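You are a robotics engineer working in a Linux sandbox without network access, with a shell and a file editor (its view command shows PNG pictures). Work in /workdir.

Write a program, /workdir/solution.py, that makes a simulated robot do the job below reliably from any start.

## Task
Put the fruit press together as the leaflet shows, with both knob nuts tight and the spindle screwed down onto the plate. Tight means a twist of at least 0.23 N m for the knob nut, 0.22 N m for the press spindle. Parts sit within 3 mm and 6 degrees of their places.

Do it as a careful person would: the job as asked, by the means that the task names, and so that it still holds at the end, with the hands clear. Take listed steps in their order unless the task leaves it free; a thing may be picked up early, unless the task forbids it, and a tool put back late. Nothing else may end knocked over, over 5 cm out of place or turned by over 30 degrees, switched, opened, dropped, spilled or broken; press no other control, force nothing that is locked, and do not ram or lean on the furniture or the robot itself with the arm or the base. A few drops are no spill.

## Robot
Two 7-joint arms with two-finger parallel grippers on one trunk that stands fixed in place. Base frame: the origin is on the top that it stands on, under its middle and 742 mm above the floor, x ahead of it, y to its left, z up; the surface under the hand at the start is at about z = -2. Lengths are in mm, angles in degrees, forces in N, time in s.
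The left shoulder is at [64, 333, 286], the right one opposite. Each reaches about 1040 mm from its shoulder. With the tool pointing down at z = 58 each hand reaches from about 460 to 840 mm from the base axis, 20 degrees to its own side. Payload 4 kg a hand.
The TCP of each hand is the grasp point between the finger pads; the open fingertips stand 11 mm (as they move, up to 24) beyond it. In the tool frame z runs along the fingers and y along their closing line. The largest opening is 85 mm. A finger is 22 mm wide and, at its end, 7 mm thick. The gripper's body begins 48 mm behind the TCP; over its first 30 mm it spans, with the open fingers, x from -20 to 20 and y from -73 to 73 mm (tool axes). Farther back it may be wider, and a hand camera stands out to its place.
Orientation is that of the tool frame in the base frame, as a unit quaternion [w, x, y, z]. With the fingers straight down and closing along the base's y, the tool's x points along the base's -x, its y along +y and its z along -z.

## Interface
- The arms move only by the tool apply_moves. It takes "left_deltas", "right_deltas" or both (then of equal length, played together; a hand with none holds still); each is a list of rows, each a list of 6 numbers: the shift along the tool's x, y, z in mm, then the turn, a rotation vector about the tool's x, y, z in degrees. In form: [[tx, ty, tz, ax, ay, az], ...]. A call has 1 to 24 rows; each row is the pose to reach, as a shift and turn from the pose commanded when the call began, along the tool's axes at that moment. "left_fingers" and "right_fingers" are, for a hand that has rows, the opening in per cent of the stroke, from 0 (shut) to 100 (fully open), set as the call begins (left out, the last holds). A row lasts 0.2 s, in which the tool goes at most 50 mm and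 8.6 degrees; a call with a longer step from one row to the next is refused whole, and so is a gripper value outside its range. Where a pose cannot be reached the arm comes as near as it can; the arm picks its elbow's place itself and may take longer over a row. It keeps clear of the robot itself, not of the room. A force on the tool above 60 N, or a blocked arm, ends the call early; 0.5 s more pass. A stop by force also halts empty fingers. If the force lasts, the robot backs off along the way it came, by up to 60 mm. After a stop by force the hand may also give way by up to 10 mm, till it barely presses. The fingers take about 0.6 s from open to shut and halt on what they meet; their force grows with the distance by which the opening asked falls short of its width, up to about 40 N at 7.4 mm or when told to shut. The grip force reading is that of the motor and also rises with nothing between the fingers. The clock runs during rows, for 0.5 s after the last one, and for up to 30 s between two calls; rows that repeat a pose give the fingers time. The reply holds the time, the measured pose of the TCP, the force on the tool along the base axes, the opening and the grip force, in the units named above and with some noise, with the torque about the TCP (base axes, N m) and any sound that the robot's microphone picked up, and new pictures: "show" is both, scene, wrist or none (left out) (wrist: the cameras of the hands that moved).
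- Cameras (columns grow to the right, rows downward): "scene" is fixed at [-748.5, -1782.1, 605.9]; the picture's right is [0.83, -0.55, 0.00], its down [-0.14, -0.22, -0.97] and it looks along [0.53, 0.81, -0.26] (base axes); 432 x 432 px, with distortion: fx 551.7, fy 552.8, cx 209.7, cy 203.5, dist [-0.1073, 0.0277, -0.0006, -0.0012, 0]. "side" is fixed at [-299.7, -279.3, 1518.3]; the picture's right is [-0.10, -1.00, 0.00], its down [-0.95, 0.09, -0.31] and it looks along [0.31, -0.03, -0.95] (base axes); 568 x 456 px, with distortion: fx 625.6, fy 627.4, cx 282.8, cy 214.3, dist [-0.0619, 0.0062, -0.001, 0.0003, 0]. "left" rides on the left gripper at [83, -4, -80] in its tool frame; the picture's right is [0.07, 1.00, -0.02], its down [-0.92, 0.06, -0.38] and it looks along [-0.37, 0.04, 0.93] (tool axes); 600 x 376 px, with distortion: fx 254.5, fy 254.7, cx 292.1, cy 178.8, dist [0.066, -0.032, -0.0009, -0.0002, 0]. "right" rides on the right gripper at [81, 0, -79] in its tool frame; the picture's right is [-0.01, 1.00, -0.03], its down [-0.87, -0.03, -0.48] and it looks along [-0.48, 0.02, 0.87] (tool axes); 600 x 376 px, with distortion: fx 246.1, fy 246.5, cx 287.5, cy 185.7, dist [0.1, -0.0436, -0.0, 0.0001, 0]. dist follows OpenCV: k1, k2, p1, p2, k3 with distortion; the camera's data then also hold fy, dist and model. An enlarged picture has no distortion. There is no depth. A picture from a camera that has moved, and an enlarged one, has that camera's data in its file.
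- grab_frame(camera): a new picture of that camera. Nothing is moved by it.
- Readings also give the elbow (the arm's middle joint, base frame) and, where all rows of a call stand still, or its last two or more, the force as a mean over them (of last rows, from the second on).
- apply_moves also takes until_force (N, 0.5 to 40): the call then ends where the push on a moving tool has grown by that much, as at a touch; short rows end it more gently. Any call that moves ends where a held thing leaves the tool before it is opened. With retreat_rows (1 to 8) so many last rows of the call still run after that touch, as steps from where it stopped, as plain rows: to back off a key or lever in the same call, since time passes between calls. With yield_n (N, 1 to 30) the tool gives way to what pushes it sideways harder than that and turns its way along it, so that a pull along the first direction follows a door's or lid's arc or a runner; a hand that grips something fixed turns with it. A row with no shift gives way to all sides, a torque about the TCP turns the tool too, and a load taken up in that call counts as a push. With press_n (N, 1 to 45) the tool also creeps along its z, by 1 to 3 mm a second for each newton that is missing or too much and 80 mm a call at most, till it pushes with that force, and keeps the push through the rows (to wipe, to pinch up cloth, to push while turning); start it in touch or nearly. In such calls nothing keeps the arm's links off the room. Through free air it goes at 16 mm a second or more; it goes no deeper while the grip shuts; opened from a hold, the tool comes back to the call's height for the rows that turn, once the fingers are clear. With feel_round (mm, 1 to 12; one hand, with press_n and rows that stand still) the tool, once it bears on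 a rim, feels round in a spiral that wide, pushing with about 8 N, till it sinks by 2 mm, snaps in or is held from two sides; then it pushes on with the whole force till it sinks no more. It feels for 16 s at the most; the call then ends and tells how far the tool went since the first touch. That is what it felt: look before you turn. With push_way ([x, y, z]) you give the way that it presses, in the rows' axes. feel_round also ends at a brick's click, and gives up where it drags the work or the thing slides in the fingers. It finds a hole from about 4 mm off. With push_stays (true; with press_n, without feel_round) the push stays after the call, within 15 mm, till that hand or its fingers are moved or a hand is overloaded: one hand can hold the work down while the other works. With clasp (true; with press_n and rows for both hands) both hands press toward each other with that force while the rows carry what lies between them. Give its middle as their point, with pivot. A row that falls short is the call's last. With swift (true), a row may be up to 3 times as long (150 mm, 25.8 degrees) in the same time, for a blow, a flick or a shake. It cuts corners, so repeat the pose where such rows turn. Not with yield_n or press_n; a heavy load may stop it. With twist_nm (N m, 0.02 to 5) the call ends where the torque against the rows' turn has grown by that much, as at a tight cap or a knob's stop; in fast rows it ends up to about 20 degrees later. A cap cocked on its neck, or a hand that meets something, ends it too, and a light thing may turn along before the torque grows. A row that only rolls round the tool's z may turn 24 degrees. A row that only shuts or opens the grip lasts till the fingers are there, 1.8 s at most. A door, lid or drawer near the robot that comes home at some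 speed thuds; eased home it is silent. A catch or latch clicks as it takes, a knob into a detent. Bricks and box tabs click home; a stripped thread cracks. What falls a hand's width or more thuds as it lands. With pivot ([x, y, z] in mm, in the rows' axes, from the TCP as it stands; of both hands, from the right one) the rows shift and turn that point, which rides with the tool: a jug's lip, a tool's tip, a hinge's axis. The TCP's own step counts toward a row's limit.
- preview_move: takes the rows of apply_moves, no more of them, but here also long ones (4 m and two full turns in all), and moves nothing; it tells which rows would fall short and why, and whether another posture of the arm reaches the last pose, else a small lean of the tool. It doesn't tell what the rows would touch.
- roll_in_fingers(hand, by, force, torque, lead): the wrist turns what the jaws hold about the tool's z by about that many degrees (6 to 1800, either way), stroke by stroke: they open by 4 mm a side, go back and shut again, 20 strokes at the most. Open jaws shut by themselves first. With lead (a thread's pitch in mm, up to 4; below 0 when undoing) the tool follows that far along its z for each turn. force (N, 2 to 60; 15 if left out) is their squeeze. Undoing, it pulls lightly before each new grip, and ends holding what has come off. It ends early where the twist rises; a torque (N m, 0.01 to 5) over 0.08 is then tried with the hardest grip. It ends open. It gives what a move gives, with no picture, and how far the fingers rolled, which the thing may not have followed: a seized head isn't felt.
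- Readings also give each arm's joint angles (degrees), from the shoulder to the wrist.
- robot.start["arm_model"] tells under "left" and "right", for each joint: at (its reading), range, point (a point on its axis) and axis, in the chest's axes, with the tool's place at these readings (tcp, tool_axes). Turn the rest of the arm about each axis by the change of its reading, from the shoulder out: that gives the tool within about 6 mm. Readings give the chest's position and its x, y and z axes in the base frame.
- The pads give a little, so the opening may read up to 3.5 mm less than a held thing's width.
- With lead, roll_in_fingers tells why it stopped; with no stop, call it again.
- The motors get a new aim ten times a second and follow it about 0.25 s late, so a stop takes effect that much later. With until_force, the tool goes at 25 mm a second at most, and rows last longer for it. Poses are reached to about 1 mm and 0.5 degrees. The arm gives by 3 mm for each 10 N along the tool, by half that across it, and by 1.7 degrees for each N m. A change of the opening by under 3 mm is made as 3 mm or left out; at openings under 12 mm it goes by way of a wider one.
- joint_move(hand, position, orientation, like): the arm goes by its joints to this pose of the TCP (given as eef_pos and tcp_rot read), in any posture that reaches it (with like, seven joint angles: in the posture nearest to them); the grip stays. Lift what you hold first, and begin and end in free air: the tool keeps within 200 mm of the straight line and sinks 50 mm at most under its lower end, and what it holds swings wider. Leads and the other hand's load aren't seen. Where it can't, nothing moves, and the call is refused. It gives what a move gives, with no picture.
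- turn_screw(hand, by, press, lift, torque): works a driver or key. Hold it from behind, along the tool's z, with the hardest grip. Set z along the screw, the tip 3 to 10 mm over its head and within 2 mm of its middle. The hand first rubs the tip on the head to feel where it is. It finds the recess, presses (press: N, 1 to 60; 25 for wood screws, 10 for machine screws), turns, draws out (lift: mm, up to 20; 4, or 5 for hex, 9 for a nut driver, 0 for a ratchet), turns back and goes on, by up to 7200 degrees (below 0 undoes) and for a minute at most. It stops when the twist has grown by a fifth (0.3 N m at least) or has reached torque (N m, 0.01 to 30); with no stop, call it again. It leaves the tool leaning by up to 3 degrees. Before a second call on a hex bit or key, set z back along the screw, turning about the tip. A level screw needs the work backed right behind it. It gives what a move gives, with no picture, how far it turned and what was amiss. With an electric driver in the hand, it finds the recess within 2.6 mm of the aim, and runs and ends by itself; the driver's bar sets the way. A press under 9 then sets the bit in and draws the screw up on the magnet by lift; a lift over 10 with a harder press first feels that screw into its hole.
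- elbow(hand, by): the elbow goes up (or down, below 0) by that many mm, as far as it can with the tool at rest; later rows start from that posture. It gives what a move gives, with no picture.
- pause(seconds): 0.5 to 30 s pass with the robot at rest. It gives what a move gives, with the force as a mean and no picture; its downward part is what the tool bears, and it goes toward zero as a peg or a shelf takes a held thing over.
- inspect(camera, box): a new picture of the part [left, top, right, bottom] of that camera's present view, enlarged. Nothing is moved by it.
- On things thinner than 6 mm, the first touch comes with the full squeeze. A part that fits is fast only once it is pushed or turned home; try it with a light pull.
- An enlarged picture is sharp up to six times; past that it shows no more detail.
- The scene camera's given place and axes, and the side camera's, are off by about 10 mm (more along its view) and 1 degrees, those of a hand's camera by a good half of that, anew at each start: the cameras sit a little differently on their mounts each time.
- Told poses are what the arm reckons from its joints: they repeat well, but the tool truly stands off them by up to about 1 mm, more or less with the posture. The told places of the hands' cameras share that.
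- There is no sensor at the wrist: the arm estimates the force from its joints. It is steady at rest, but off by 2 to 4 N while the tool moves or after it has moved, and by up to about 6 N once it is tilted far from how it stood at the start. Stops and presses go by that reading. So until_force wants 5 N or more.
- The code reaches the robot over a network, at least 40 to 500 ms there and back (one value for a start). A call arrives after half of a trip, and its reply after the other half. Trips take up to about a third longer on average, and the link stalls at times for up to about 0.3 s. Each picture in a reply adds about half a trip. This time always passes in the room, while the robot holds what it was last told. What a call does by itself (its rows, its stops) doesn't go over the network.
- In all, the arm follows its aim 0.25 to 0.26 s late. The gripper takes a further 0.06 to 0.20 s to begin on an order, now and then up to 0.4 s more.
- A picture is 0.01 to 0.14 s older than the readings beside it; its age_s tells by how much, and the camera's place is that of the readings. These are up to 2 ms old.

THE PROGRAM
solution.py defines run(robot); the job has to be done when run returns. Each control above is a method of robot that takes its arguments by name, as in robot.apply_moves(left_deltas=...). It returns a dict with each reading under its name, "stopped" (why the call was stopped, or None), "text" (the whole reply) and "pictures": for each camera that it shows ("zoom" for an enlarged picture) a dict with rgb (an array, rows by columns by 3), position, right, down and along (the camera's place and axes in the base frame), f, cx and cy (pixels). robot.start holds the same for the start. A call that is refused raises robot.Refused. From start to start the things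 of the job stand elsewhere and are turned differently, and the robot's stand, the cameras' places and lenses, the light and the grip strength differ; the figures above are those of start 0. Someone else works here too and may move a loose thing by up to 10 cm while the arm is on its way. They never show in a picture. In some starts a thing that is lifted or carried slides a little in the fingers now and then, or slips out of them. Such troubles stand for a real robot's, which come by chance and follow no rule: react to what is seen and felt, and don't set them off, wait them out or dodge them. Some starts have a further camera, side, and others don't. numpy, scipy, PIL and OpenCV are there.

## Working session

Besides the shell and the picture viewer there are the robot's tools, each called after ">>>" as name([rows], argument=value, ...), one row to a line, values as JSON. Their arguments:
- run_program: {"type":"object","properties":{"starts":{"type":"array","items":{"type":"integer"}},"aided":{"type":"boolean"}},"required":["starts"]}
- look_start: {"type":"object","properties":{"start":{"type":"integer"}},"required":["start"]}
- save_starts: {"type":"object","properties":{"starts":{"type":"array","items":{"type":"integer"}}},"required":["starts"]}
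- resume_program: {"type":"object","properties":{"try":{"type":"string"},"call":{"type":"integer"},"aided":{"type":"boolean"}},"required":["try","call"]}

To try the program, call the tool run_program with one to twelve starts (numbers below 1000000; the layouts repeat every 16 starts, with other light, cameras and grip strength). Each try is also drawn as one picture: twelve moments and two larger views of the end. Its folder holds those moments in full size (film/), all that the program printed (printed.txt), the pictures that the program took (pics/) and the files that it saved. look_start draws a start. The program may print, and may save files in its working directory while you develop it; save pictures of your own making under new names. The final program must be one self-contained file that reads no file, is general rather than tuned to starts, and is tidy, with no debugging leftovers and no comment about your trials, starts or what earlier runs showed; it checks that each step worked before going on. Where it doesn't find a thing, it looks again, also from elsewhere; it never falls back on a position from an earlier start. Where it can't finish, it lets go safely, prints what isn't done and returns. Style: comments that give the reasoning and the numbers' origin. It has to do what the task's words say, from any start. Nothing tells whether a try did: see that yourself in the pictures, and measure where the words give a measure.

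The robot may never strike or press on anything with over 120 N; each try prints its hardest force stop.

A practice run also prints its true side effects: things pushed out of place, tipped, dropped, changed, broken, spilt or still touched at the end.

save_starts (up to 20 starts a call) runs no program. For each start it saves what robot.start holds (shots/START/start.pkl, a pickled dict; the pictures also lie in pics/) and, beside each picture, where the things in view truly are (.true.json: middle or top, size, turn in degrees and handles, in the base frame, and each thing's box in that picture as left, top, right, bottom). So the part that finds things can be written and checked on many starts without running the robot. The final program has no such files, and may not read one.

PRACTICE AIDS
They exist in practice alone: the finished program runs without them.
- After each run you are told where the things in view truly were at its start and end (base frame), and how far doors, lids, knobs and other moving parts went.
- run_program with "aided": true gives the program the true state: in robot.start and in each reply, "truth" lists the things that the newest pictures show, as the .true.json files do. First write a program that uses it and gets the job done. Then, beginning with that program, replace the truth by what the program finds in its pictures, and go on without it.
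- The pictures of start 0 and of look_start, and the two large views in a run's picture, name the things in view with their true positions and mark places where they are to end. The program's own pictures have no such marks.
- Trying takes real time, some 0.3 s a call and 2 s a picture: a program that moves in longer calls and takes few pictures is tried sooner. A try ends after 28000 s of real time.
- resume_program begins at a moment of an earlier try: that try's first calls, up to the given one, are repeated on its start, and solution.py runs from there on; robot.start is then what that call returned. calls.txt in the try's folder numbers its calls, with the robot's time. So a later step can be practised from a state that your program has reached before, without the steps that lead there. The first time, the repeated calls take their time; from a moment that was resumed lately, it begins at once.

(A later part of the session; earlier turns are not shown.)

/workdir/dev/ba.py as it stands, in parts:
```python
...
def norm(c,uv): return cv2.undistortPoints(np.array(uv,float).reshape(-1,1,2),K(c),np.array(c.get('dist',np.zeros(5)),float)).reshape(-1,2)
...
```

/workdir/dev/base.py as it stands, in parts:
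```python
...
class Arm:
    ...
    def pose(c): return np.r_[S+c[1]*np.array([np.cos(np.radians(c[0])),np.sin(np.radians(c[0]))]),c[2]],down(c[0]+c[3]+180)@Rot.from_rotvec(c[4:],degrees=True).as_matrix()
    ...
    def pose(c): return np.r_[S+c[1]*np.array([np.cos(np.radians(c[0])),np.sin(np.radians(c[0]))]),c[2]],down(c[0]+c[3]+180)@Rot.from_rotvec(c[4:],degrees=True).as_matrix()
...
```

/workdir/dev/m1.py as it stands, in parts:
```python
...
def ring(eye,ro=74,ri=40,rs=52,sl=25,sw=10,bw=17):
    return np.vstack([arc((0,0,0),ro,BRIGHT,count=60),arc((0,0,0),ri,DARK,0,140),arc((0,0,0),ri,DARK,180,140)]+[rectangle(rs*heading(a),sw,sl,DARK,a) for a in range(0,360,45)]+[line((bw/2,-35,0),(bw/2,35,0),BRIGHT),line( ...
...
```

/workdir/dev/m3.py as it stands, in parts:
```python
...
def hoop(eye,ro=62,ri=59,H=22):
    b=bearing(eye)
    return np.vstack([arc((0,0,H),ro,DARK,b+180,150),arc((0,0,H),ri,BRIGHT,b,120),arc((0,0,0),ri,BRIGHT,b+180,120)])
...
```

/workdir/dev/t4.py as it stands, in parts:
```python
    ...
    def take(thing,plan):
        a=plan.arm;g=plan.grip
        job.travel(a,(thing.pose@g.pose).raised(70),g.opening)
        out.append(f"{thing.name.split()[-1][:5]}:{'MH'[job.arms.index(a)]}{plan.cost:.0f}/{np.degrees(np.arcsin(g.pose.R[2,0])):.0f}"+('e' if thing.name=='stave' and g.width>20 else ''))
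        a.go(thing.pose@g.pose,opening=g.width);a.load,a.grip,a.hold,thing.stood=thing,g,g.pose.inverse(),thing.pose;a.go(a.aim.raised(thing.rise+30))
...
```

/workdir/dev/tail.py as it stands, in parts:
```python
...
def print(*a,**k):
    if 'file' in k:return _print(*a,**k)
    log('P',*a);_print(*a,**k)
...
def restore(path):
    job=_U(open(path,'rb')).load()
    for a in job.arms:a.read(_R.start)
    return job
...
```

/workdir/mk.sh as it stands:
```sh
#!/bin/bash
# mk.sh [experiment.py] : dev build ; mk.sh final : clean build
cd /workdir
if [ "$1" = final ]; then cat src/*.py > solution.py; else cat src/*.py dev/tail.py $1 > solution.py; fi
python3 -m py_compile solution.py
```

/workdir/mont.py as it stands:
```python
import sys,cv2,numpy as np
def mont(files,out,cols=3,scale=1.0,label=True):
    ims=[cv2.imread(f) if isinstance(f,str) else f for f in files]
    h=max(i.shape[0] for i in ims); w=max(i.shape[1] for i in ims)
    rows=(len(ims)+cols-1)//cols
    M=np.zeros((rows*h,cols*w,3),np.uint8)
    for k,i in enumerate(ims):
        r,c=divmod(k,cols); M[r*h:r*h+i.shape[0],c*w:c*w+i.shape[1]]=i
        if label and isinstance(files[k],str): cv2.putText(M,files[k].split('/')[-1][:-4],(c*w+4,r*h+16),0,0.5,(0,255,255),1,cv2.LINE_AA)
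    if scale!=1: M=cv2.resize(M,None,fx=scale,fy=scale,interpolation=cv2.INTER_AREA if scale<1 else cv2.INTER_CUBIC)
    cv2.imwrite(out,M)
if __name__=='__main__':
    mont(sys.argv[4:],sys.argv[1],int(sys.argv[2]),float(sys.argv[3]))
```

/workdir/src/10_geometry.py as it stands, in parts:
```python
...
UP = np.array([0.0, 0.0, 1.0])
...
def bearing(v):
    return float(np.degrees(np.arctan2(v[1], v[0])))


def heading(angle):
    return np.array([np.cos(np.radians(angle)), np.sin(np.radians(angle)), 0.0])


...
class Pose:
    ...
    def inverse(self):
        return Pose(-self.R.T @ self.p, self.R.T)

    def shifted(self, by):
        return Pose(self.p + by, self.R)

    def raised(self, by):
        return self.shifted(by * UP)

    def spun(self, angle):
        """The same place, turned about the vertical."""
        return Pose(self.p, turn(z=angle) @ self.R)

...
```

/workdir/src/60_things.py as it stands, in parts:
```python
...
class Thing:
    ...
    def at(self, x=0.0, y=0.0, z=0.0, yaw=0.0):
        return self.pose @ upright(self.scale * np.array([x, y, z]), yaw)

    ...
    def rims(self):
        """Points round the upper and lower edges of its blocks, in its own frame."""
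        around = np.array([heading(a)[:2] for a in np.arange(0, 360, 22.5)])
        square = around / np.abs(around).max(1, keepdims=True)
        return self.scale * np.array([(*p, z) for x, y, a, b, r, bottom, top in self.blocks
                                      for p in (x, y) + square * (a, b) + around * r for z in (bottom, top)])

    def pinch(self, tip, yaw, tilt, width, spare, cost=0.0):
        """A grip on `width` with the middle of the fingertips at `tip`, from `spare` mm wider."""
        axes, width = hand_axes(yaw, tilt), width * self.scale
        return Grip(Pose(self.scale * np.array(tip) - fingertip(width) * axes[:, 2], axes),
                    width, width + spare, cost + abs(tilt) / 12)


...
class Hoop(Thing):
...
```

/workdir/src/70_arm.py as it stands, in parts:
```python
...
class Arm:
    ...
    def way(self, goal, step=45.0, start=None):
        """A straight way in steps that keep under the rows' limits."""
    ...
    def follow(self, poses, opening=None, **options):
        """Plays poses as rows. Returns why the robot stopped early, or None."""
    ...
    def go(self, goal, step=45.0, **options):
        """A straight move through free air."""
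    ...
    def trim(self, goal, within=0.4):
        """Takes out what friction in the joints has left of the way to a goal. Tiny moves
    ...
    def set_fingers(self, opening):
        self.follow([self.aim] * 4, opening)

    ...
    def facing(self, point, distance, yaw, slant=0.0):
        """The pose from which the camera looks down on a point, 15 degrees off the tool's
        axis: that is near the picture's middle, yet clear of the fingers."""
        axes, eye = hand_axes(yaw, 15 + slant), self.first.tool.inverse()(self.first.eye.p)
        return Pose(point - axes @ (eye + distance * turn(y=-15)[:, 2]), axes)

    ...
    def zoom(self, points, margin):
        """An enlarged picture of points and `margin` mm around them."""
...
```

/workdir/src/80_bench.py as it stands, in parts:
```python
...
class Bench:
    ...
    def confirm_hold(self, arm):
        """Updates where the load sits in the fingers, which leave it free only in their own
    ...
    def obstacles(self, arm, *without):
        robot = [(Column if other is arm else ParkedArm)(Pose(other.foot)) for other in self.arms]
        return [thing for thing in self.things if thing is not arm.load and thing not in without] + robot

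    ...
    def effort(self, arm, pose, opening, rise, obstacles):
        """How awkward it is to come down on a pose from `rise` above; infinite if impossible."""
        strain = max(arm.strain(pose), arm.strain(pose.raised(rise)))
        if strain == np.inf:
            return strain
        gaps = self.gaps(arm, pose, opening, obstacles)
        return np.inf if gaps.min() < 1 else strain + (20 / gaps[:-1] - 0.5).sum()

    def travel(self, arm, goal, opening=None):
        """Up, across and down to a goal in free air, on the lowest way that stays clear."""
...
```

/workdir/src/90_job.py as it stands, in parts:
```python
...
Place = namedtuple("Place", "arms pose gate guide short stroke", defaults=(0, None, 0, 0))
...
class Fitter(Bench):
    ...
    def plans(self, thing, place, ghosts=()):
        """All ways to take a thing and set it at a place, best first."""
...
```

```bash
cd /workdir && cat runs/026_start2/printed.txt; cat runs/025_start2/printed.txt; ls runs/026_start2 runs/026_start2/pics | head -50; cut -c1-220 runs/026_start2/log.txt | tail -42
```

```text
tip on top [ 0.1  -0.02  0.53] [-0.9  1.3  6. ]
tip contact expected at 164.67026939978328
above 0 0 (array([ 1.,  0., 36.]), 0)  178.9 [ 1.7 -0.1 -1.5] [0.28 0.1  0.08]
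  down (array([ 1.,  0., 24.]), 1)  166.3 [0.5 0.9 7.7] [0.2  0.42 0.22]
above 0 2.5 (array([ 2.,  0., 36.]), 1)  178.2 [-1.1  2.  -3.4] [-0.28  0.25  0.15]
  down (array([ 3., -1., 24.]), 2)  165.4 [-1.   0.7  7.3] [0.23 0.49 0.2 ]
above 90 2.5 (array([ 1.,  2., 37.]), 1) 1:2/1 179.3 [ 0.1  0.1 -4.3] [-0.19 -0.09  0.13]
  down (array([ 1.,  1., 24.]), 1) 1:2/1 165.9 [ 2.8 -0.5  5. ] [-0.16  0.62  0.19]
above 180 2.5 (array([-2.,  1., 37.]), 1) 1:-1/2 179.2 [ 2.2  1.9 -3.9] [-0.2   0.18 -0.09]
  down (array([-1.,  0., 24.]), 0) 1:-1/1 165.7 [-0.1 -0.3  7. ] [0.17 0.12 0.14]
above 270 2.5 (array([-1., -2., 37.]), 1) 1:-2/1 179.0 [ 0.7  3.9 -1.8] [-0.17  0.2   0.17]
  down (array([-0., -2., 23.]), 1)  165.6 [0.8 3.1 7.1] [0.1  0.38 0.21]
grip at 359.64723772461116
above (array([-0.,  0., 38.]), 0)  181.3 [ 1.1 -0.4 -0.7]
28 (array([ 1.,  0., 28.]), 0)  171.1 [ 0.9  1.2 -1.7]
24 (array([ 1.,  0., 25.]), 0)  168.5 [1.8 2.5 0.1]
22 (array([ 1.,  0., 25.]), 0)  168.0 [0.8 2.1 4.4]
20 (array([ 1.,  0., 24.]), 1)  166.7 [-0.1  0.8  8.2]
18 (array([-0., -1., 24.]), 1)  165.6 [-0.2  1.3  9.8]
open (array([-4., -5., 21.]), 3) 0:-2/2 1:-3/4 2:-2/3 3:-1/2 165.8 [0.5 2.5 1.4]
up (array([-4., -5., 20.]), 4) 0:-2/3 1:-3/4 2:-2/3 3:-1/1 211.3 [ 0.4 -0.6 -1.5]
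runs/026_start2:
calls.txt
f001.jpg
f002.jpg
f003.jpg
f004.jpg
film
film.png
fits.pkl
log.txt
pics
printed.txt
solution.py

runs/026_start2/pics:
301_zoom.json
301_zoom.png
309_zoom.json
309_zoom.png
311_zoom.json
311_zoom.png
315_zoom.json
315_zoom.png
320_zoom.json
320_zoom.png
323_left.json
323_left.png
325_left.json
325_left.png
326_zoom.json
326_zoom.png
329_left.json
329_left.png
331_left.json
331_left.png
332_zoom.json
332_zoom.png
335_left.json
335_left.png
337_left.json
337_left.png
338_zoom.json
338_zoom.png
341_left.json
341_left.png
344_left.json
344_left.png
345_zoom.json
345_zoom.png
348_left.json
[5 579s] TAKE iron hoop [ 336.  -196.    -2.2] left cost 10.6 grip [ 44.47 -37.32  36.68] yaw -130 tilt 0
[6 583s]     joint l   -> [380.6, -233.5, 191.4] F [0.0, 3.4, 0.2] Tz 0.04 op 0.0 58.9 q3 0.7 q7 69.6  
[7 586s]     apply l (8, [0.0, 0.0, 87.3, 0.0, 0.0, 0.0]) {'left_fingers': 22.2} -> [380.3, -233.5, 104.4] F [2.4, 1.3, 0.4] Tz 0.18 op 18.9 0.1 q3 -0.2 q7 69.8  
[8 586s]   fit 1 iron hoop  0.65 133 x [-2.12  1.   -0.01  0.    0.    0.  ] at [ 333.88 -195.     -2.21] yaw 0.0 lean 0.0
[9 589s]     apply l (8, [0.6, 2.3, 32.0, 0.0, 0.0, 0.0]) {'until_force': 12} -> [378.4, -232.0, 72.3] F [1.3, 0.1, 0.8] Tz 0.08 op 18.9 0.1 q3 -0.4 q7 69.5  
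[10 589s]   fit 2 iron hoop  0.67 125 x [-0.02  0.06 -0.2   0.    0.    0.  ] at [ 333.86 -194.94   -2.4 ] yaw 0.0 lean 0.0
[11 592s]     apply l (9, [-0.0, 0.1, 38.2, 0.0, 0.0, 0.0]) {'until_force': 12} -> [378.4, -232.4, 34.0] F [1.5, 0.2, 1.4] Tz 0.13 op 18.9 0.1 q3 -0.6 q7 69.4  
[12 594s]     apply l (4, [0.0, 0.0, 0.0, 0.0, 0.0, 0.0]) {'left_fingers': 0.0} -> [378.4, -232.5, 34.3] F [1.9, -0.8, 1.4] Tz 0.23 op 3.8 77.5 q3 -0.6 q7 69.4  
[13 596s]     apply l (7, [0.0, 0.0, -55.0, 0.0, 0.0, 0.0])  -> [378.1, -232.6, 89.4] F [2.6, 0.4, -3.7] Tz 0.14 op 3.8 77.1 q3 0.5 q7 69.9  
[14 596s]   fit 3 iron hoop HELD 0.90 104 x [-0.62 -0.6  -0.32  0.4   0.05  0.07] at [ 334.6  -195.08   52.51] yaw -0.1 lean 0.5
[15 599s]     apply l (7, [0.0, 0.0, -175.4, 0.0, 0.0, 0.0])  -> [377.9, -232.0, 264.9] F [2.1, 0.9, -2.3] Tz 0.17 op 3.8 77.3 q3 -0.5 q7 69.6  
[16 603s]     joint l   -> [443.1, 202.5, 265.0] F [1.6, -0.8, -4.0] Tz 0.07 op 3.8 77.0 q3 1.2 q7 82.3  
[17 605s]     apply l (6, [0.2, -0.5, 61.3, 0.0, 0.0, 0.0])  -> [442.9, 202.3, 203.1] F [1.1, 0.6, -1.0] Tz 0.18 op 3.8 77.4 q3 0.7 q7 82.6  
[18 605s]   fit 4 iron hoop HELD 0.62 106 x [ 0.24 -0.05 -0.53  0.26  0.19 -0.03] at [386.27 213.3  167.11] yaw 29.4 lean 0.2
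[19 607s]     apply l (5, [-0.1, -0.2, 22.5, -0.3, -0.2, 0.0])  -> [443.1, 202.7, 180.9] F [2.7, 1.1, -3.0] Tz 0.19 op 3.8 77.2 q3 0.5 q7 82.6  
[19 607s] P tip contact expected at 164.67026939978328
[20 608s]     apply l (2, [0.0, -0.0, 2.0, 0.0, 0.0, 0.0])  -> [443.5, 203.0, 178.9] F [1.7, -0.1, -1.5] Tz 0.08 op 3.8 77.2 q3 0.6 q7 82.2  
[21 608s] P above 0 0 (array([ 1.,  0., 36.]), 0)  178.9 [ 1.7 -0.1 -1.5] [0.28 0.1  0.08]
[22 612s]     apply l (11, [0.1, -0.2, 17.0, 0.0, 0.0, 0.0])  -> [443.4, 202.2, 166.3] F [0.5, 0.9, 7.7] Tz 0.22 op 3.8 77.3 q3 0.5 q7 81.8  
[23 612s] P   down (array([ 1.,  0., 24.]), 1)  166.3 [0.5 0.9 7.7] [0.2  0.42 0.22]
[25 614s]     apply l (4, [-0.1, 0.2, -17.0, 0.0, 0.0, 0.0])  -> [442.8, 203.1, 179.2] F [1.2, 2.2, -4.3] Tz 0.1 op 3.8 77.7 q3 0.3 q7 82.1  
[26 616s]     apply l (2, [-0.0, -2.5, -0.0, 0.0, 0.0, 0.0])  -> [445.2, 202.7, 178.2] F [-1.1, 2.0, -3.4] Tz 0.15 op 3.8 77.0 q3 0.3 q7 82.2  
[27 616s] P above 0 2.5 (array([ 2.,  0., 36.]), 1)  178.2 [-1.1  2.  -3.4] [-0.28  0.25  0.15]
[28 619s]     apply l (11, [0.1, -0.2, 17.0, 0.0, 0.0, 0.0])  -> [445.4, 202.1, 165.4] F [-1.0, 0.7, 7.3] Tz 0.2 op 3.8 77.1 q3 0.3 q7 81.7  
[29 619s] P   down (array([ 3., -1., 24.]), 2)  165.4 [-1.   0.7  7.3] [0.23 0.49 0.2 ]
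[31 622s]     apply l (4, [-0.1, 0.2, -17.0, 0.0, 0.0, 0.0])  -> [444.9, 202.6, 178.9] F [-1.6, 0.9, -5.2] Tz 0.02 op 3.8 77.0 q3 0.0 q7 81.9  
[32 623s]     apply l (2, [-2.5, 2.5, 0.0, 0.0, 0.0, 0.0])  -> [443.3, 204.9, 179.3] F [0.1, 0.1, -4.3] Tz 0.13 op 3.8 77.2 q3 0.0 q7 82.4  
[33 623s] P above 90 2.5 (array([ 1.,  2., 37.]), 1) 1:2/1 179.3 [ 0.1  0.1 -4.3] [-0.19 -0.09  0.13]
[34 626s]     apply l (11, [0.1, -0.2, 17.0, 0.0, 0.0, 0.0])  -> [443.8, 204.1, 165.9] F [2.8, -0.5, 5.0] Tz 0.19 op 3.8 77.2 q3 -0.2 q7 82.3  
[35 626s] P   down (array([ 1.,  1., 24.]), 1) 1:2/1 165.9 [ 2.8 -0.5  5. ] [-0.16  0.62  0.19]
[37 629s]     apply l (4, [-0.1, 0.2, -17.0, 0.0, 0.0, 0.0])  -> [442.9, 205.6, 178.7] F [-0.1, 0.9, -3.5] Tz 0.08 op 3.8 77.3 q3 -0.3 q7 82.3  
[38 630s]     apply l (2, [2.5, 2.5, 0.0, 0.0, 0.0, 0.0])  -> [440.6, 203.9, 179.2] F [2.2, 1.9, -3.9] Tz -0.09 op 3.8 77.1 q3 -0.3 q7 81.6  
[39 630s] P above 180 2.5 (array([-2.,  1., 37.]), 1) 1:-1/2 179.2 [ 2.2  1.9 -3.9] [-0.2   0.18 -0.09]
[40 634s]     apply l (11, [0.1, -0.2, 17.0, 0.0, 0.0, 0.0])  -> [441.1, 203.1, 165.7] F [-0.1, -0.3, 7.0] Tz 0.14 op 3.8 76.7 q3 -0.5 q7 81.9  
[41 634s] P   down (array([-1.,  0., 24.]), 0) 1:-1/1 165.7 [-0.1 -0.3  7. ] [0.17 0.12 0.14]
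[43 636s]     apply l (4, [-0.1, 0.2, -17.0, 0.0, 0.0, 0.0])  -> [440.4, 203.1, 178.8] F [-0.3, 0.7, -5.3] Tz 0.04 op 3.8 76.7 q3 -0.7 q7 81.9  
[44 638s]     apply l (2, [2.5, -2.5, -0.0, 0.0, 0.0, 0.0])  -> [442.0, 201.0, 179.0] F [0.7, 3.9, -1.8] Tz 0.17 op 3.8 76.9 q3 -0.6 q7 81.4  
[45 638s] P above 270 2.5 (array([-1., -2., 37.]), 1) 1:-2/1 179.0 [ 0.7  3.9 -1.8] [-0.17  0.2   0.17]
[46 641s]     apply l (11, [0.1, -0.2, 17.0, 0.0, 0.0, 0.0])  -> [443.1, 200.2, 165.6] F [0.8, 3.1, 7.1] Tz 0.21 op 3.8 77.9 q3 -0.7 q7 81.1  
[47 641s] P   down (array([-0., -2., 23.]), 1)  165.6 [0.8 3.1 7.1] [0.1  0.38 0.21]
[49 644s]     apply l (4, [-0.1, 0.2, -17.0, 0.0, 0.0, 0.0])  -> [442.1, 200.7, 178.8] F [2.7, 1.0, -4.5] Tz 0.04 op 3.8 77.5 q3 -0.9 q7 81.2  
[49 644s] real 118 cpu 2
```

```bash
cd /workdir && cat dev/t4.py dev/w.py dev/f.py; ls runs
```

```text
from w import *
import sys
def dry(k):
    job=world(k);out=[];t0=time.time()
    def take(thing,plan):
        a=plan.arm;g=plan.grip
        job.travel(a,(thing.pose@g.pose).raised(70),g.opening)
        out.append(f"{thing.name.split()[-1][:5]}:{'MH'[job.arms.index(a)]}{plan.cost:.0f}/{np.degrees(np.arcsin(g.pose.R[2,0])):.0f}"+('e' if thing.name=='stave' and g.width>20 else ''))
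        a.go(thing.pose@g.pose,opening=g.width);a.load,a.grip,a.hold,thing.stood=thing,g,g.pose.inverse(),thing.pose;a.go(a.aim.raised(thing.rise+30))
    def put(a,place):
        job.travel(a,place.pose.raised(place.gate+25)@a.grip.pose);t=a.load
        a.go(place.pose.raised(place.short).spun(-place.stroke)@a.grip.pose);a.load=None;t.pose=place.pose;a.go(a.aim.raised(70),opening=a.grip.opening)
        if place.gate==0:out.append(f'(->{place.pose.p[:2].round()})')
    for a in job.arms:
        def go(goal,step=0,opening=None,a=a,**k):
            a.pose=a.aim=goal;a.angles=a.joints(goal)
            if opening is not None:a.opening=opening
            if a.load:a.load.pose=goal@a.hold
        a.go=a.swing=go;a.go(a.station(0))
    job.take,job.put=take,put;job.arms[1].park()
    job.confirm=lambda *a:True
    def pin(thing,stance):
        arm=job.arms[0];c=np.array([job.effort(arm,stance(y),STROKE,0,job.obstacles(arm)) for y in range(0,360,15)]);c=c[:12]+c[12:];out.append(f'pin{c.min():.0f}')
        for y in (0,180):job.travel(arm,stance(15*c.argmin()+y),85)
        return True
    job.pinpoint=pin
    def tighten(thing,seat):
        arm=job.arms[0];g=min(thing.grips(),key=lambda grip:(grip.cost,abs(grip.pose.yaw)));az=bearing(thing.pose.p-arm.foot)
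        job.travel(arm,(upright(thing.pose.p,az+90)@g.pose).raised(38),g.opening)
        out.append('T%.0f'%max(job.effort(arm,upright((*thing.pose.p[:2],seat),az+a)@g.pose,g.opening,70,job.obstacles(arm,thing)) for a in range(-110,151,20)));thing.pose=upright((*thing.pose.p[:2],seat))
    job.tighten=tighten
    import data;data.print=lambda *a:None
    for n,s in [('posts',job.gauge_posts)]+job.steps()[1:]:
        for _ in range(6):
            try:s();break
            except Trouble as e:
                out.append(f'<<{n}: {e}>>')
                for a in job.arms:
                    if a.load:a.load.pose=a.load.stood;a.load=None
    print(k,' '.join(out),round(time.time()-t0),flush=True)
if __name__=='__main__':
    for k in [int(a) for a in sys.argv[1:]] or KS:dry(k)
from f import *
class FR:
    def __init__(s,k):s.start=pickle.load(open(f'/workdir/shots/{k}/start.pkl','rb'))
def world(k):
    D=pickle.load(open(f'/workdir/dev/det{k}.pkl','rb'));job=Job(FR(k));job.table,job.scale=D['z'],D['s'];s=job.scale;job.things=[Pole(Pose())]
    def mk(K,n,i=0,dy=0,dz=0):
        t=K(upright(D[n][i][:3]+dz*UP,D[n][i][3]+dy),s);job.things.append(t);return t
    job.press,job.ring,job.beam,job.plate,job.hoop,job.rack=mk(Press,'press'),mk(Ring,'ring'),mk(Beam,'beam',0,90),mk(Plate,'plate'),mk(Hoop,'hoop'),mk(Rack,'stave')
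    job.nuts=[mk(Nut,'nut',0),mk(Nut,'nut',1)];job.spindle=mk(Spindle,'spindle',0,0,6);job.block=mk(Block,'spindle');job.block.pose=upright(job.block.pose.p,job.press.pose.yaw)
    job.staves=[Stave(job.rack.at(*seat),s) for seat in Rack.SEATS];job.things+=job.staves
    job.spread=[t.pose.p for t in job.things[1:]]
    job.chart=Chart([],(-160,-950),(900,950))
    job.things.append(Leaflet(job.press.at(290),1))
    job.arms.sort(key=lambda arm: np.linalg.norm(job.press.pose.p - arm.foot))
    return job
KS=sorted(int(f[3:-4]) for f in os.listdir('/workdir/dev') if f.startswith('det') and f.endswith('.pkl'))
from data import *
import data
_R=_NONE=None
class _U(pickle.Unpickler):
    def persistent_load(s,n):return globals()[n]
def fits(run):
    F={}
    with open(f'/workdir/runs/{run}/fits.pkl','rb') as f:
        while True:
            try:d=_U(f).load()
            except EOFError:return F
            d['view'].rgb=cv2.imdecode(d['view'].rgb,1)[:,:,::-1].copy();F[d['n']]=d
def ck(run,name):return _U(open(f'/workdir/runs/{run}/ck_{name}.pkl','rb')).load()
002_start2
004_start8
005_start8
006_start8
007_start13
007_start4
007_start8
008_start13
008_start4
009_start0
009_start1
009_start11
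009_start12
009_start14
009_start2
009_start3
009_start5
009_start6
009_start7
009_start8
009_start9
010_start8
011_start8
012_start8
013_start8
014_start8
015_start8
016_start8
017_start8
018_start8
019_start8
020_start8
021_start8
022_start8
023_start8
024_start1
024_start2
025_start2
026_start2
```

```bash
cd /workdir && cat > dev/x.py <<'EOF'
def tr(robot,job,s):
    arm=job.arms[0];r=robot.grab_frame(camera=arm.name);c=job.ring.pose.p
    T=r['truth'];h=[t for t in T if t['name']=='iron hoop']
    st=sorted((round((bearing(np.array(t['centre'])-c)-job.ring.pose.yaw)%360/45)%8,round(np.linalg.norm((t['centre']-c)[:2])-55.3*job.scale),t['tilt'],round(t['centre'][2]-c[2]-64*job.scale)) for t in T if t['name']=='stave')
    print(s,h and ((h[0]['centre']-c-(88+11.1)*job.scale*UP).round(1).tolist(),h[0]['tilt']),len(st),' '.join(f'{a}:{b}/{t}/{z}' for a,b,t,z in st if t or z),arm.pose.p[2],arm.force,arm.torque[:2])
def main(robot):
    job=restore('/workdir/runs/024_start2/ck_hoop.pkl');arm=job.arms[0];hoop=job.hoop
    Hoop.grips=lambda self:[self.pinch(60.65 * heading(a) + 17 * UP, a + side, 0, 3, 16) for a in range(0, 360, 20) for side in (90, -90)]
    place=Place(job.arms, job.ring.at(z=88), 35 * job.scale, job.ring, 22 * job.scale)
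    plan=job.plans(hoop,place)[0];job.take(hoop,plan);print(job.scale,job.ring.pose.yaw,bearing((plan.goal@plan.grip.pose).p-plan.goal.p))
    ab=lambda h,a=0,r=0:plan.goal.raised(h).shifted(r*heading(a+job.ring.pose.yaw))@arm.hold.inverse()
    job.travel(arm,ab(60));job.confirm_hold(arm);arm.go(ab(38),6);arm.trim(ab(38));tr(robot,job,'above')
    for h in (28,26,24,22,20):
        arm.follow(arm.way(ab(h),2)+[ab(h)]*2);tr(robot,job,f'{h} lag {arm.pose.p[2]-ab(h).p[2]:.1f}')
    for r in (1,2,3):
        arm.follow([ab(20,a,r) for a in range(0,361,20)]+[ab(20)]*3);tr(robot,job,f'circle {r} lag {arm.pose.p[2]-ab(20).p[2]:.1f}')
    arm.load=None;arm.set_fingers(13);tr(robot,job,'open');arm.go(arm.aim.raised(60),10);tr(robot,job,'up')
EOF
./mk.sh dev/x.py
```

```text
(no output)
```

>>> resume_program(try="024_start2", call=260, aided=true)

```text
start 2: the program ran to its end; ended at 634 s after 36 calls; force stops 0; side effects: none; picture: runs/027_start2/film.png
truly, at the start (base frame, mm): stave ring middle [361.0, 482.0, 10.0], turned -93.0 degrees; stave middle [199.0, 136.0, 59.0], turned 47.0 degrees; stave middle [166.0, 101.0, 59.0], turned 47.0 degrees; stave middle [133.0, 66.0, 59.0], turned 50.0 degrees; stave middle [100.0, 31.0, 59.0], turned 42.0 degrees; stave middle [242.0, 95.0, 59.0], turned -133.0 degrees; stave middle [209.0, 60.0, 59.0], turned -133.0 degrees; stave middle [176.0, 25.0, 59.0], turned -133.0 degrees; stave middle [144.0, -10.0, 59.0], turned -133.0 degrees; iron hoop middle [334.0, -195.0, 9.0], turned -114.0 degrees; pressing plate middle [521.0, 636.0, 48.0], turned -102.0 degrees; cross beam middle [194.0, 442.0, 14.0], turned -97.0 degrees; knob nut middle [238.0, 705.0, 8.0], turned -90.0 degrees;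 knob nut middle [430.0, 670.0, 8.0], turned -83.0 degrees; press spindle middle [498.0, -45.0, 51.0], turned 33.0 degrees; spindle block middle [498.0, -45.0, 19.0], turned -115.0 degrees
truly, at the end (base frame, mm): stave ring middle [397.0, 214.0, 35.0], turned -100.0 degrees; stave middle [396.0, 267.0, 85.0], turned -11.0 degrees; stave middle [356.0, 259.0, 85.0], turned 34.0 degrees; stave middle [335.0, 225.0, 85.0], turned 79.0 degrees; stave middle [344.0, 185.0, 85.0], turned 124.0 degrees; stave middle [377.0, 164.0, 85.0], turned 170.0 degrees; stave middle [415.0, 175.0, 85.0], turned -146.0 degrees; stave middle [436.0, 207.0, 86.0], turned -100.0 degrees; stave middle [428.0, 245.0, 85.0], turned -55.0 degrees; iron hoop middle [379.0, 216.0, 135.0], turned -86.0 degrees; pressing plate middle [521.0, 636.0, 48.0], turned -102.0 degrees; cross beam middle [194.0, 442.0, 14.0], turned -97.0 degrees; knob nut middle [238.0, 705.0, 8.0], turned -90.0 degrees; knob nut middle [430.0, 670.0, 8.0], turned -83.0 degrees; press spindle middle [498.0, -45.0, 51.0], turned 33.0 degrees; leaflet middle [709.0, 259.0, 126.0], turned -98.0 degrees
0.9571731802007809 -10.603166254079103 -10.603166254084732
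above ([-0.2, 0.1, 38.3], 0) 8 0:1/0/1 1:0/0/1 2:0/0/1 3:0/0/1 4:-1/0/1 5:0/0/1 6:0/0/1 7:0/0/1 184.1 [ 1.4  2.  -1.9] [-0.19  0.05]
28 lag 0.1 ([0.8, 0.1, 28.3], 0) 8 0:1/0/1 1:0/0/1 2:0/0/1 3:0/0/1 4:-1/0/1 5:0/0/1 6:0/0/1 7:0/0/1 174.4 [ 2.2 -1.4 -0.4] [0.28 0.15]
26 lag -0.3 ([0.8, 0.1, 26.3], 0) 8 0:1/0/1 1:0/0/1 2:0/0/1 3:0/0/1 4:-1/0/1 5:0/0/1 6:0/0/1 7:0/0/1 172.0 [ 1.2 -0.5 -1.1] [ 0.16 -0.04]
24 lag 1.7 ([-0.2, 0.1, 26.3], 0) 8 0:1/0/1 1:0/0/1 2:0/0/1 3:0/0/1 4:-1/0/1 5:0/0/1 6:0/0/1 7:0/0/1 172.0 [ 2.9 -0.9  3.4] [0.16 0.05]
22 lag 2.9 ([0.8, 0.1, 25.3], 0) 8 0:1/0/1 1:0/0/1 2:0/1/1 3:0/0/1 4:-1/0/1 5:0/0/1 6:0/0/1 7:0/0/1 171.2 [ 2.  -1.5  5.8] [0.41 0.16]
20 lag 3.4 ([-0.2, 0.1, 24.3], 0) 8 0:0/0/1 1:0/0/1 2:1/0/1 3:0/0/1 4:-1/0/1 5:0/0/1 6:0/0/1 7:0/0/1 169.7 [0.  0.4 7.7] [0.16 0.06]
circle 1 lag 2.5 ([-1.2, 0.1, 23.3], 1) 8 0:0/0/1 1:0/1/1 2:1/0/1 3:0/0/1 4:-1/0/1 5:0/0/1 6:0/0/1 7:0/0/1 168.8 [0.1 1.6 6.3] [0.01 0.13]
circle 2 lag 2.4 ([-0.2, 0.1, 23.3], 1) 8 0:0/0/1 1:0/1/1 2:1/0/1 3:0/0/1 4:-1/0/1 5:-1/0/1 6:0/0/1 7:0/0/1 168.7 [-1.1 -0.4  4. ] [-0.03  0.03]
circle 3 lag 2.0 ([-0.2, 0.1, 23.3], 1) 8 0:0/0/1 1:1/1/1 2:1/0/1 3:1/0/1 4:-1/0/1 5:-1/0/1 6:-1/0/1 7:-1/0/1 168.3 [ 1.7 -0.9  2.1] [0.15 0.26]
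open ([-4.2, -4.9, 20.3], 4) 8 0:-2/3/1 1:-2/4/2 2:-1/4/1 3:-1/2/1 4:-1/0/1 5:-1/0/1 6:-1/0/1 7:-1/0/1 168.2 [ 0.1  0.8 -0.3] [-0.05  0.27]
up ([-7.2, 2.1, 17.3], 4) 8 0:-3/4/2 1:-1/3/1 2:1/1/1 3:1/0/1 4:-1/0/1 5:-2/0/1 6:-2/1/1 7:-4/4/1 226.3 [ 1.7 -0.7 -0.2] [0.23 0.3 ]
```

```bash
cd /workdir && tail -3 runs/027_start2/calls.txt | cut -c1-150; cat > dev/h.py <<'EOF'
def tr(robot,job,s):
    arm=job.arms[0];r=robot.grab_frame(camera=arm.name);c=job.ring.pose.p
    T=r['truth'];h=[t for t in T if t['name']=='iron hoop']
    st=sorted((round((bearing(np.array(t['centre'])-c)-job.ring.pose.yaw)%360/45)%8,round(np.linalg.norm((t['centre']-c)[:2])-55.3*job.scale),t['tilt'],round(t['centre'][2]-c[2]-65*job.scale)) for t in T if t['name']=='stave')
    print(s,h and ((h[0]['centre']-c-(88+11.1)*job.scale*UP).round(1).tolist(),h[0]['tilt'],h[0]['turn'] if 'turn' in h[0] else h[0].get('yaw')),len(st),' '.join(f'{a}:{b}/{t}'+(f'/z{z}' if abs(z)>1 else '') for a,b,t,z in st if t or abs(z)>1),arm.pose.p[2],arm.force)
EOF
cat dev/h.py > dev/x.py; cat >> dev/x.py <<'EOF'
def main(robot):
    job=restore('/workdir/runs/024_start2/ck_hoop.pkl');arm=job.arms[0];hoop=job.hoop;arm.aim=arm.pose
    hoop.pose=job.ring.at(z=88+18)
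    for i in range(3):
        tr(robot,job,'wait');robot.pause(seconds=3)
    for yaw,sl in ((0,0),(80,-45),(170,-45),(-100,-45),(-10,-45)):
        p=arm.facing(hoop.pose.p+10*UP,230,yaw,sl)
        if job.effort(arm,p,85,0,job.obstacles(arm))<np.inf:
            job.travel(arm,p,85);v=arm.zoom(hoop.pose(hoop.rims()),14);cv2.imwrite(f'z{yaw}.jpg',v.rgb[:,:,::-1]);tr(robot,job,f'view {yaw}')
EOF
./mk.sh dev/x.py
```

```text
294 630.9 s grab_frame
295 633.4 s apply_moves
296 633.8 s grab_frame
```

>>> resume_program(try="027_start2", call=296, aided=true)

```text
start 2: the program ran to its end; ended at 687 s after 26 calls; force stops 0; side effects: none; picture: runs/028_start2/film.png
truly, at the start (base frame, mm): stave ring middle [361.0, 482.0, 10.0], turned -93.0 degrees; stave middle [199.0, 136.0, 59.0], turned 47.0 degrees; stave middle [166.0, 101.0, 59.0], turned 47.0 degrees; stave middle [133.0, 66.0, 59.0], turned 50.0 degrees; stave middle [100.0, 31.0, 59.0], turned 42.0 degrees; stave middle [242.0, 95.0, 59.0], turned -133.0 degrees; stave middle [209.0, 60.0, 59.0], turned -133.0 degrees; stave middle [176.0, 25.0, 59.0], turned -133.0 degrees; stave middle [144.0, -10.0, 59.0], turned -133.0 degrees; iron hoop middle [334.0, -195.0, 9.0], turned -114.0 degrees; pressing plate middle [521.0, 636.0, 48.0], turned -102.0 degrees; cross beam middle [194.0, 442.0, 14.0], turned -97.0 degrees; knob nut middle [238.0, 705.0, 8.0], turned -90.0 degrees; knob nut middle [430.0, 670.0, 8.0], turned -83.0 degrees; press spindle middle [498.0, -45.0, 51.0], turned 33.0 degrees; spindle block middle [498.0, -45.0, 19.0], turned -115.0 degrees
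truly, at the end (base frame, mm): stave ring middle [397.0, 212.0, 35.0], turned -101.0 degrees; stave middle [396.0, 266.0, 85.0], turned -11.0 degrees; stave middle [357.0, 258.0, 85.0], turned 34.0 degrees; stave middle [335.0, 224.0, 85.0], turned 79.0 degrees; stave middle [343.0, 184.0, 85.0], turned 124.0 degrees; stave middle [377.0, 162.0, 85.0], turned 170.0 degrees; stave middle [417.0, 171.0, 85.0], turned -146.0 degrees; stave middle [439.0, 204.0, 85.0], turned -100.0 degrees; stave middle [430.0, 244.0, 85.0], turned -56.0 degrees; iron hoop middle [377.0, -229.0, 9.0], turned -116.0 degrees; pressing plate middle [521.0, 636.0, 48.0], turned -102.0 degrees; cross beam middle [194.0, 442.0, 14.0], turned -97.0 degrees; knob nut middle [238.0, 705.0, 8.0], turned -90.0 degrees; knob nut middle [430.0, 670.0, 8.0], turned -83.0 degrees; press spindle middle [498.0, -45.0, 51.0], turned 33.0 degrees; leaflet middle [709.0, 259.0, 126.0], turned -98.0 degrees
wait ([-9.2, -442.9, -108.7], 0, -116.0) 8  226.3 [ 1.1  0.4 -1.4]
wait ([-9.2, -442.9, -108.7], 0, -116.0) 8  226.3 [ 1.1  0.4 -1.4]
wait ([-9.2, -442.9, -108.7], 0, -116.0) 8  226.3 [ 1.1  0.4 -1.4]
view 0 ([-9.2, -442.9, -108.7], 0, -116.0) 8  261.2 [ 2.5  2.2 -1.2]
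view 80 ([-9.2, -442.9, -108.7], 0, -116.0) 8  261.4 [ 1.3  0.7 -0.2]
view 170 ([-9.2, -442.9, -108.7], 0, -116.0) 8  261.5 [1.2 0.9 0. ]
view -100 ([-9.2, -442.9, -108.7], 0, -116.0) 8  261.9 [ 0.9  0.6 -1.9]
view -10 ([-9.2, -442.9, -108.7], 0, -116.0) 8  261.5 [-1.7 -0.5  0.1]
```

```bash
cd /workdir && cat >> dev/h.py <<'EOF'
def setup(robot,tip=17,spin=0):
    job=restore('/workdir/runs/024_start2/ck_hoop.pkl');arm=job.arms[0];hoop=job.hoop
    Hoop.grips=lambda self:[self.pinch(60.65 * heading(a) + tip * UP, a + side, 0, 3, 16) for a in np.arange(0, 360, 20)+spin for side in (90, -90)]
    place=Place(job.arms, job.ring.at(z=88), 35 * job.scale, job.ring, 22 * job.scale)
    plan=job.plans(hoop,place)[0];job.take(hoop,plan);print(bearing((plan.goal@plan.grip.pose).p-plan.goal.p)-job.ring.pose.yaw)
    ab=lambda h,a=0,r=0,s=0:plan.goal.spun(s).raised(h).shifted(r*heading(a+job.ring.pose.yaw))@arm.hold.inverse()
    job.travel(arm,ab(60));job.confirm_hold(arm);arm.go(ab(38),6);arm.trim(ab(38));tr(robot,job,'above')
    return job,arm,hoop,ab
EOF
cat dev/h.py > dev/x.py; cat >> dev/x.py <<'EOF'
def main(robot):
    job,arm,hoop,ab=setup(robot)
    for s in (0,3,6,9,12,15):
        arm.go(ab(32,s=s));arm.follow(arm.way(ab(21,s=s),2)+[ab(21,s=s)]*2);tr(robot,job,f'spin {s} lag {arm.pose.p[2]-ab(21).p[2]:.1f}');arm.go(ab(32,s=s),3)
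    arm.go(ab(32));arm.follow(arm.way(ab(21),2)+[ab(21)]*2)
    arm.load=None;arm.set_fingers(20);tr(robot,job,'open');arm.go(arm.aim.raised(60),10);tr(robot,job,'up')
    hoop.pose=job.ring.at(z=88+18)
    for i in range(2):
        robot.pause(seconds=3);tr(robot,job,'wait')
    for yaw,sl in ((0,0),(170,-50),(-10,-50)):
        p=arm.facing(hoop.pose.p+10*UP,230,yaw,sl)
        if job.effort(arm,p,85,0,job.obstacles(arm))<np.inf:
            job.travel(arm,p,85);v=arm.zoom(hoop.pose(hoop.rims()),14);cv2.imwrite(f'z{yaw}.jpg',v.rgb[:,:,::-1]);tr(robot,job,f'view {yaw}')
EOF
./mk.sh dev/x.py
```

```text
(no output)
```

>>> resume_program(try="024_start2", call=260, aided=true)

```text
start 2: the program ran to its end; ended at 686 s after 63 calls; force stops 0; side effects: none; picture: runs/029_start2/film.png
truly, at the start (base frame, mm): stave ring middle [361.0, 482.0, 10.0], turned -93.0 degrees; stave middle [199.0, 136.0, 59.0], turned 47.0 degrees; stave middle [166.0, 101.0, 59.0], turned 47.0 degrees; stave middle [133.0, 66.0, 59.0], turned 50.0 degrees; stave middle [100.0, 31.0, 59.0], turned 42.0 degrees; stave middle [242.0, 95.0, 59.0], turned -133.0 degrees; stave middle [209.0, 60.0, 59.0], turned -133.0 degrees; stave middle [176.0, 25.0, 59.0], turned -133.0 degrees; stave middle [144.0, -10.0, 59.0], turned -133.0 degrees; iron hoop middle [334.0, -195.0, 9.0], turned -114.0 degrees; pressing plate middle [521.0, 636.0, 48.0], turned -102.0 degrees; cross beam middle [194.0, 442.0, 14.0], turned -97.0 degrees; knob nut middle [238.0, 705.0, 8.0], turned -90.0 degrees; knob nut middle [430.0, 670.0, 8.0], turned -83.0 degrees; press spindle middle [498.0, -45.0, 51.0], turned 33.0 degrees; spindle block middle [498.0, -45.0, 19.0],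 turned -115.0 degrees
truly, at the end (base frame, mm): stave ring middle [397.0, 214.0, 35.0], turned -103.0 degrees; stave middle [399.0, 268.0, 85.0], turned -13.0 degrees; stave middle [359.0, 261.0, 85.0], turned 32.0 degrees; stave middle [336.0, 228.0, 85.0], turned 77.0 degrees; stave middle [344.0, 190.0, 85.0], turned 123.0 degrees; stave middle [376.0, 169.0, 86.0], turned 167.0 degrees; stave middle [414.0, 175.0, 86.0], turned -148.0 degrees; stave middle [436.0, 206.0, 85.0], turned -103.0 degrees; stave middle [432.0, 244.0, 85.0], turned -58.0 degrees; iron hoop middle [385.0, 224.0, 125.0], turned -87.0 degrees; pressing plate middle [521.0, 636.0, 48.0], turned -102.0 degrees; cross beam middle [194.0, 442.0, 14.0], turned -97.0 degrees; knob nut middle [238.0, 705.0, 8.0], turned -90.0 degrees; knob nut middle [430.0, 670.0, 8.0], turned -83.0 degrees; press spindle middle [498.0, -45.0, 51.0], turned 33.0 degrees; leaflet middle [709.0, 259.0, 126.0], turned -98.0 degrees
-5.629274824059394e-12
above ([0.8, 0.1, 39.3], 0, -85.0) 8  185.2 [3.1 0.3 1.5]
spin 0 lag 3.6 ([0.8, 0.1, 25.3], 0, -85.0) 8  171.8 [0.4 0.  8.3]
spin 3 lag 3.5 ([0.8, 0.1, 25.3], 1, -82.0) 8  171.7 [0.1 0.9 6.5]
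spin 6 lag 3.2 ([0.8, 0.1, 25.3], 1, -79.0) 8  171.4 [0.  0.5 6.6]
spin 9 lag 2.4 ([0.8, 0.1, 24.3], 0, -76.0) 8  170.6 [ 1.1 -0.9  3.3]
spin 12 lag 2.9 ([0.8, -0.9, 24.3], 0, -74.0) 8  171.1 [ 2.8 -1.9  4.4]
spin 15 lag 2.5 ([1.8, 0.1, 24.3], 0, -71.0) 8 3:0/1 4:-1/1 5:0/1 170.7 [ 4.  -0.3  4.8]
open ([-1.2, 10.1, 7.3], 5, -87.0) 8 0:-2/3 5:-4/3 6:-7/4 7:-5/4 171.7 [0.1 0.9 1.2]
up ([-1.2, 10.1, 7.3], 5, -87.0) 8 0:-2/3 5:-4/3 6:-7/4 7:-5/4 228.3 [ 1.4  2.  -2. ]
wait ([-1.2, 10.1, 7.3], 5, -87.0) 8 0:-2/3 5:-4/3 6:-7/4 7:-5/4 228.3 [ 1.4  2.  -2. ]
wait ([-1.2, 10.1, 7.3], 5, -87.0) 8 0:-2/3 5:-4/3 6:-7/4 7:-5/4 228.3 [ 1.4  2.  -2. ]
view 0 ([-1.2, 10.1, 7.3], 5, -87.0) 8 0:-2/3 5:-4/3 6:-7/4 7:-5/4 261.1 [ 2.2  0.8 -0.1]
view 170 ([-1.2, 10.1, 7.3], 5, -87.0) 8 0:-2/3 5:-4/3 6:-7/4 7:-5/4 256.2 [ 1.9  1.  -0.5]
view -10 ([-1.2, 10.1, 7.3], 5, -87.0) 8 0:-2/3 5:-4/3 6:-7/4 7:-5/4 256.7 [1.6 0.6 1.3]
```

```bash
cd /workdir && python3 mont.py v/a.png 2 1 runs/029_start2/z*.jpg
```

```text
(no output)
```

View /workdir/v/a.png

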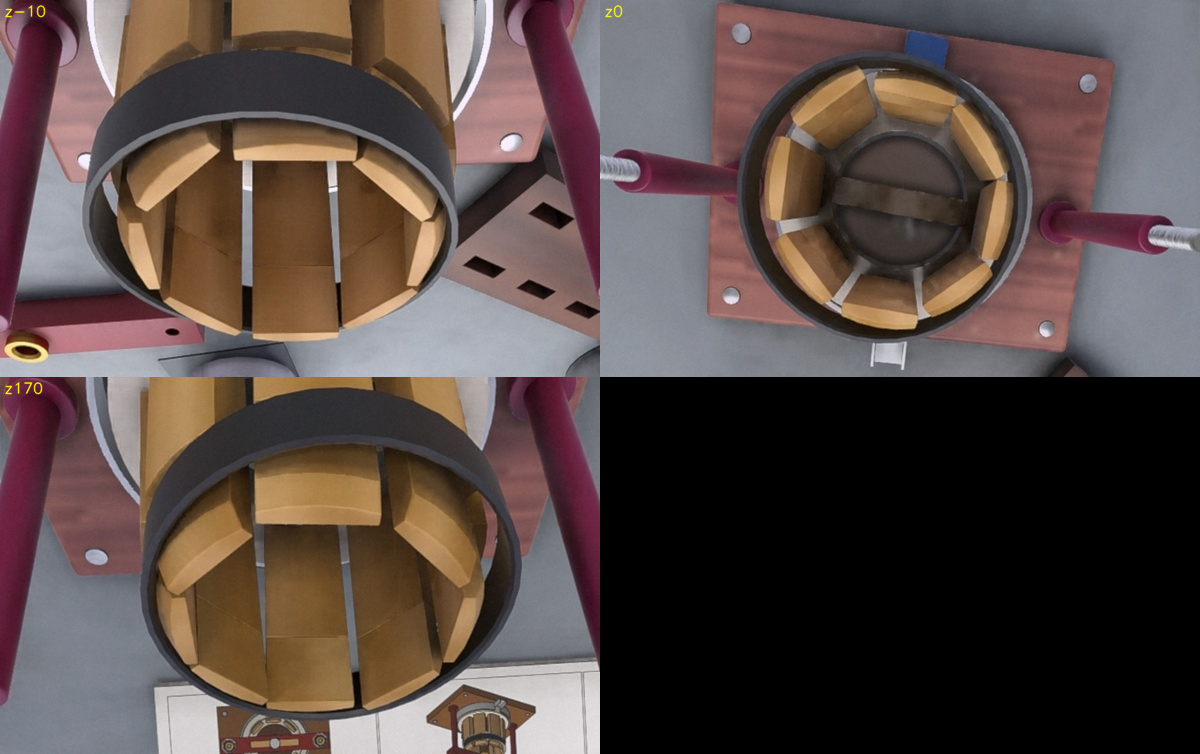

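```bash
cd /workdir && cat dev/h.py > dev/x.py; cat >> dev/x.py <<'EOF'
def main(robot):
    job,arm,hoop,ab=setup(robot,17.5)
    for h in (24,21,18,16,14,17,20,22,19):
        arm.follow(arm.way(ab(h),2)+[ab(h)]*2);tr(robot,job,f'{h} lag {arm.pose.p[2]-ab(h).p[2]:.1f}')
    for r in (2,):
        arm.follow([ab(19,a,r) for a in range(0,361,20)]+[ab(19)]*3);tr(robot,job,f'circle {r} lag {arm.pose.p[2]-ab(19).p[2]:.1f}')
    arm.load=None;arm.set_fingers(20);tr(robot,job,'open');arm.go(arm.aim.raised(60),10);tr(robot,job,'up')
    for i in range(2):
        robot.pause(seconds=3);tr(robot,job,'wait')
    hoop.pose=job.ring.at(z=88+18)
    for yaw,sl in ((0,0),(170,-50),(-10,-50)):
        p=arm.facing(hoop.pose.p+10*UP,230,yaw,sl)
        if job.effort(arm,p,85,0,job.obstacles(arm))<np.inf:
            job.travel(arm,p,85);v=arm.zoom(hoop.pose(hoop.rims()),14);cv2.imwrite(f'z{yaw}.jpg',v.rgb[:,:,::-1])
    tr(robot,job,f'end')
EOF
./mk.sh dev/x.py
```

```text
(no output)
```

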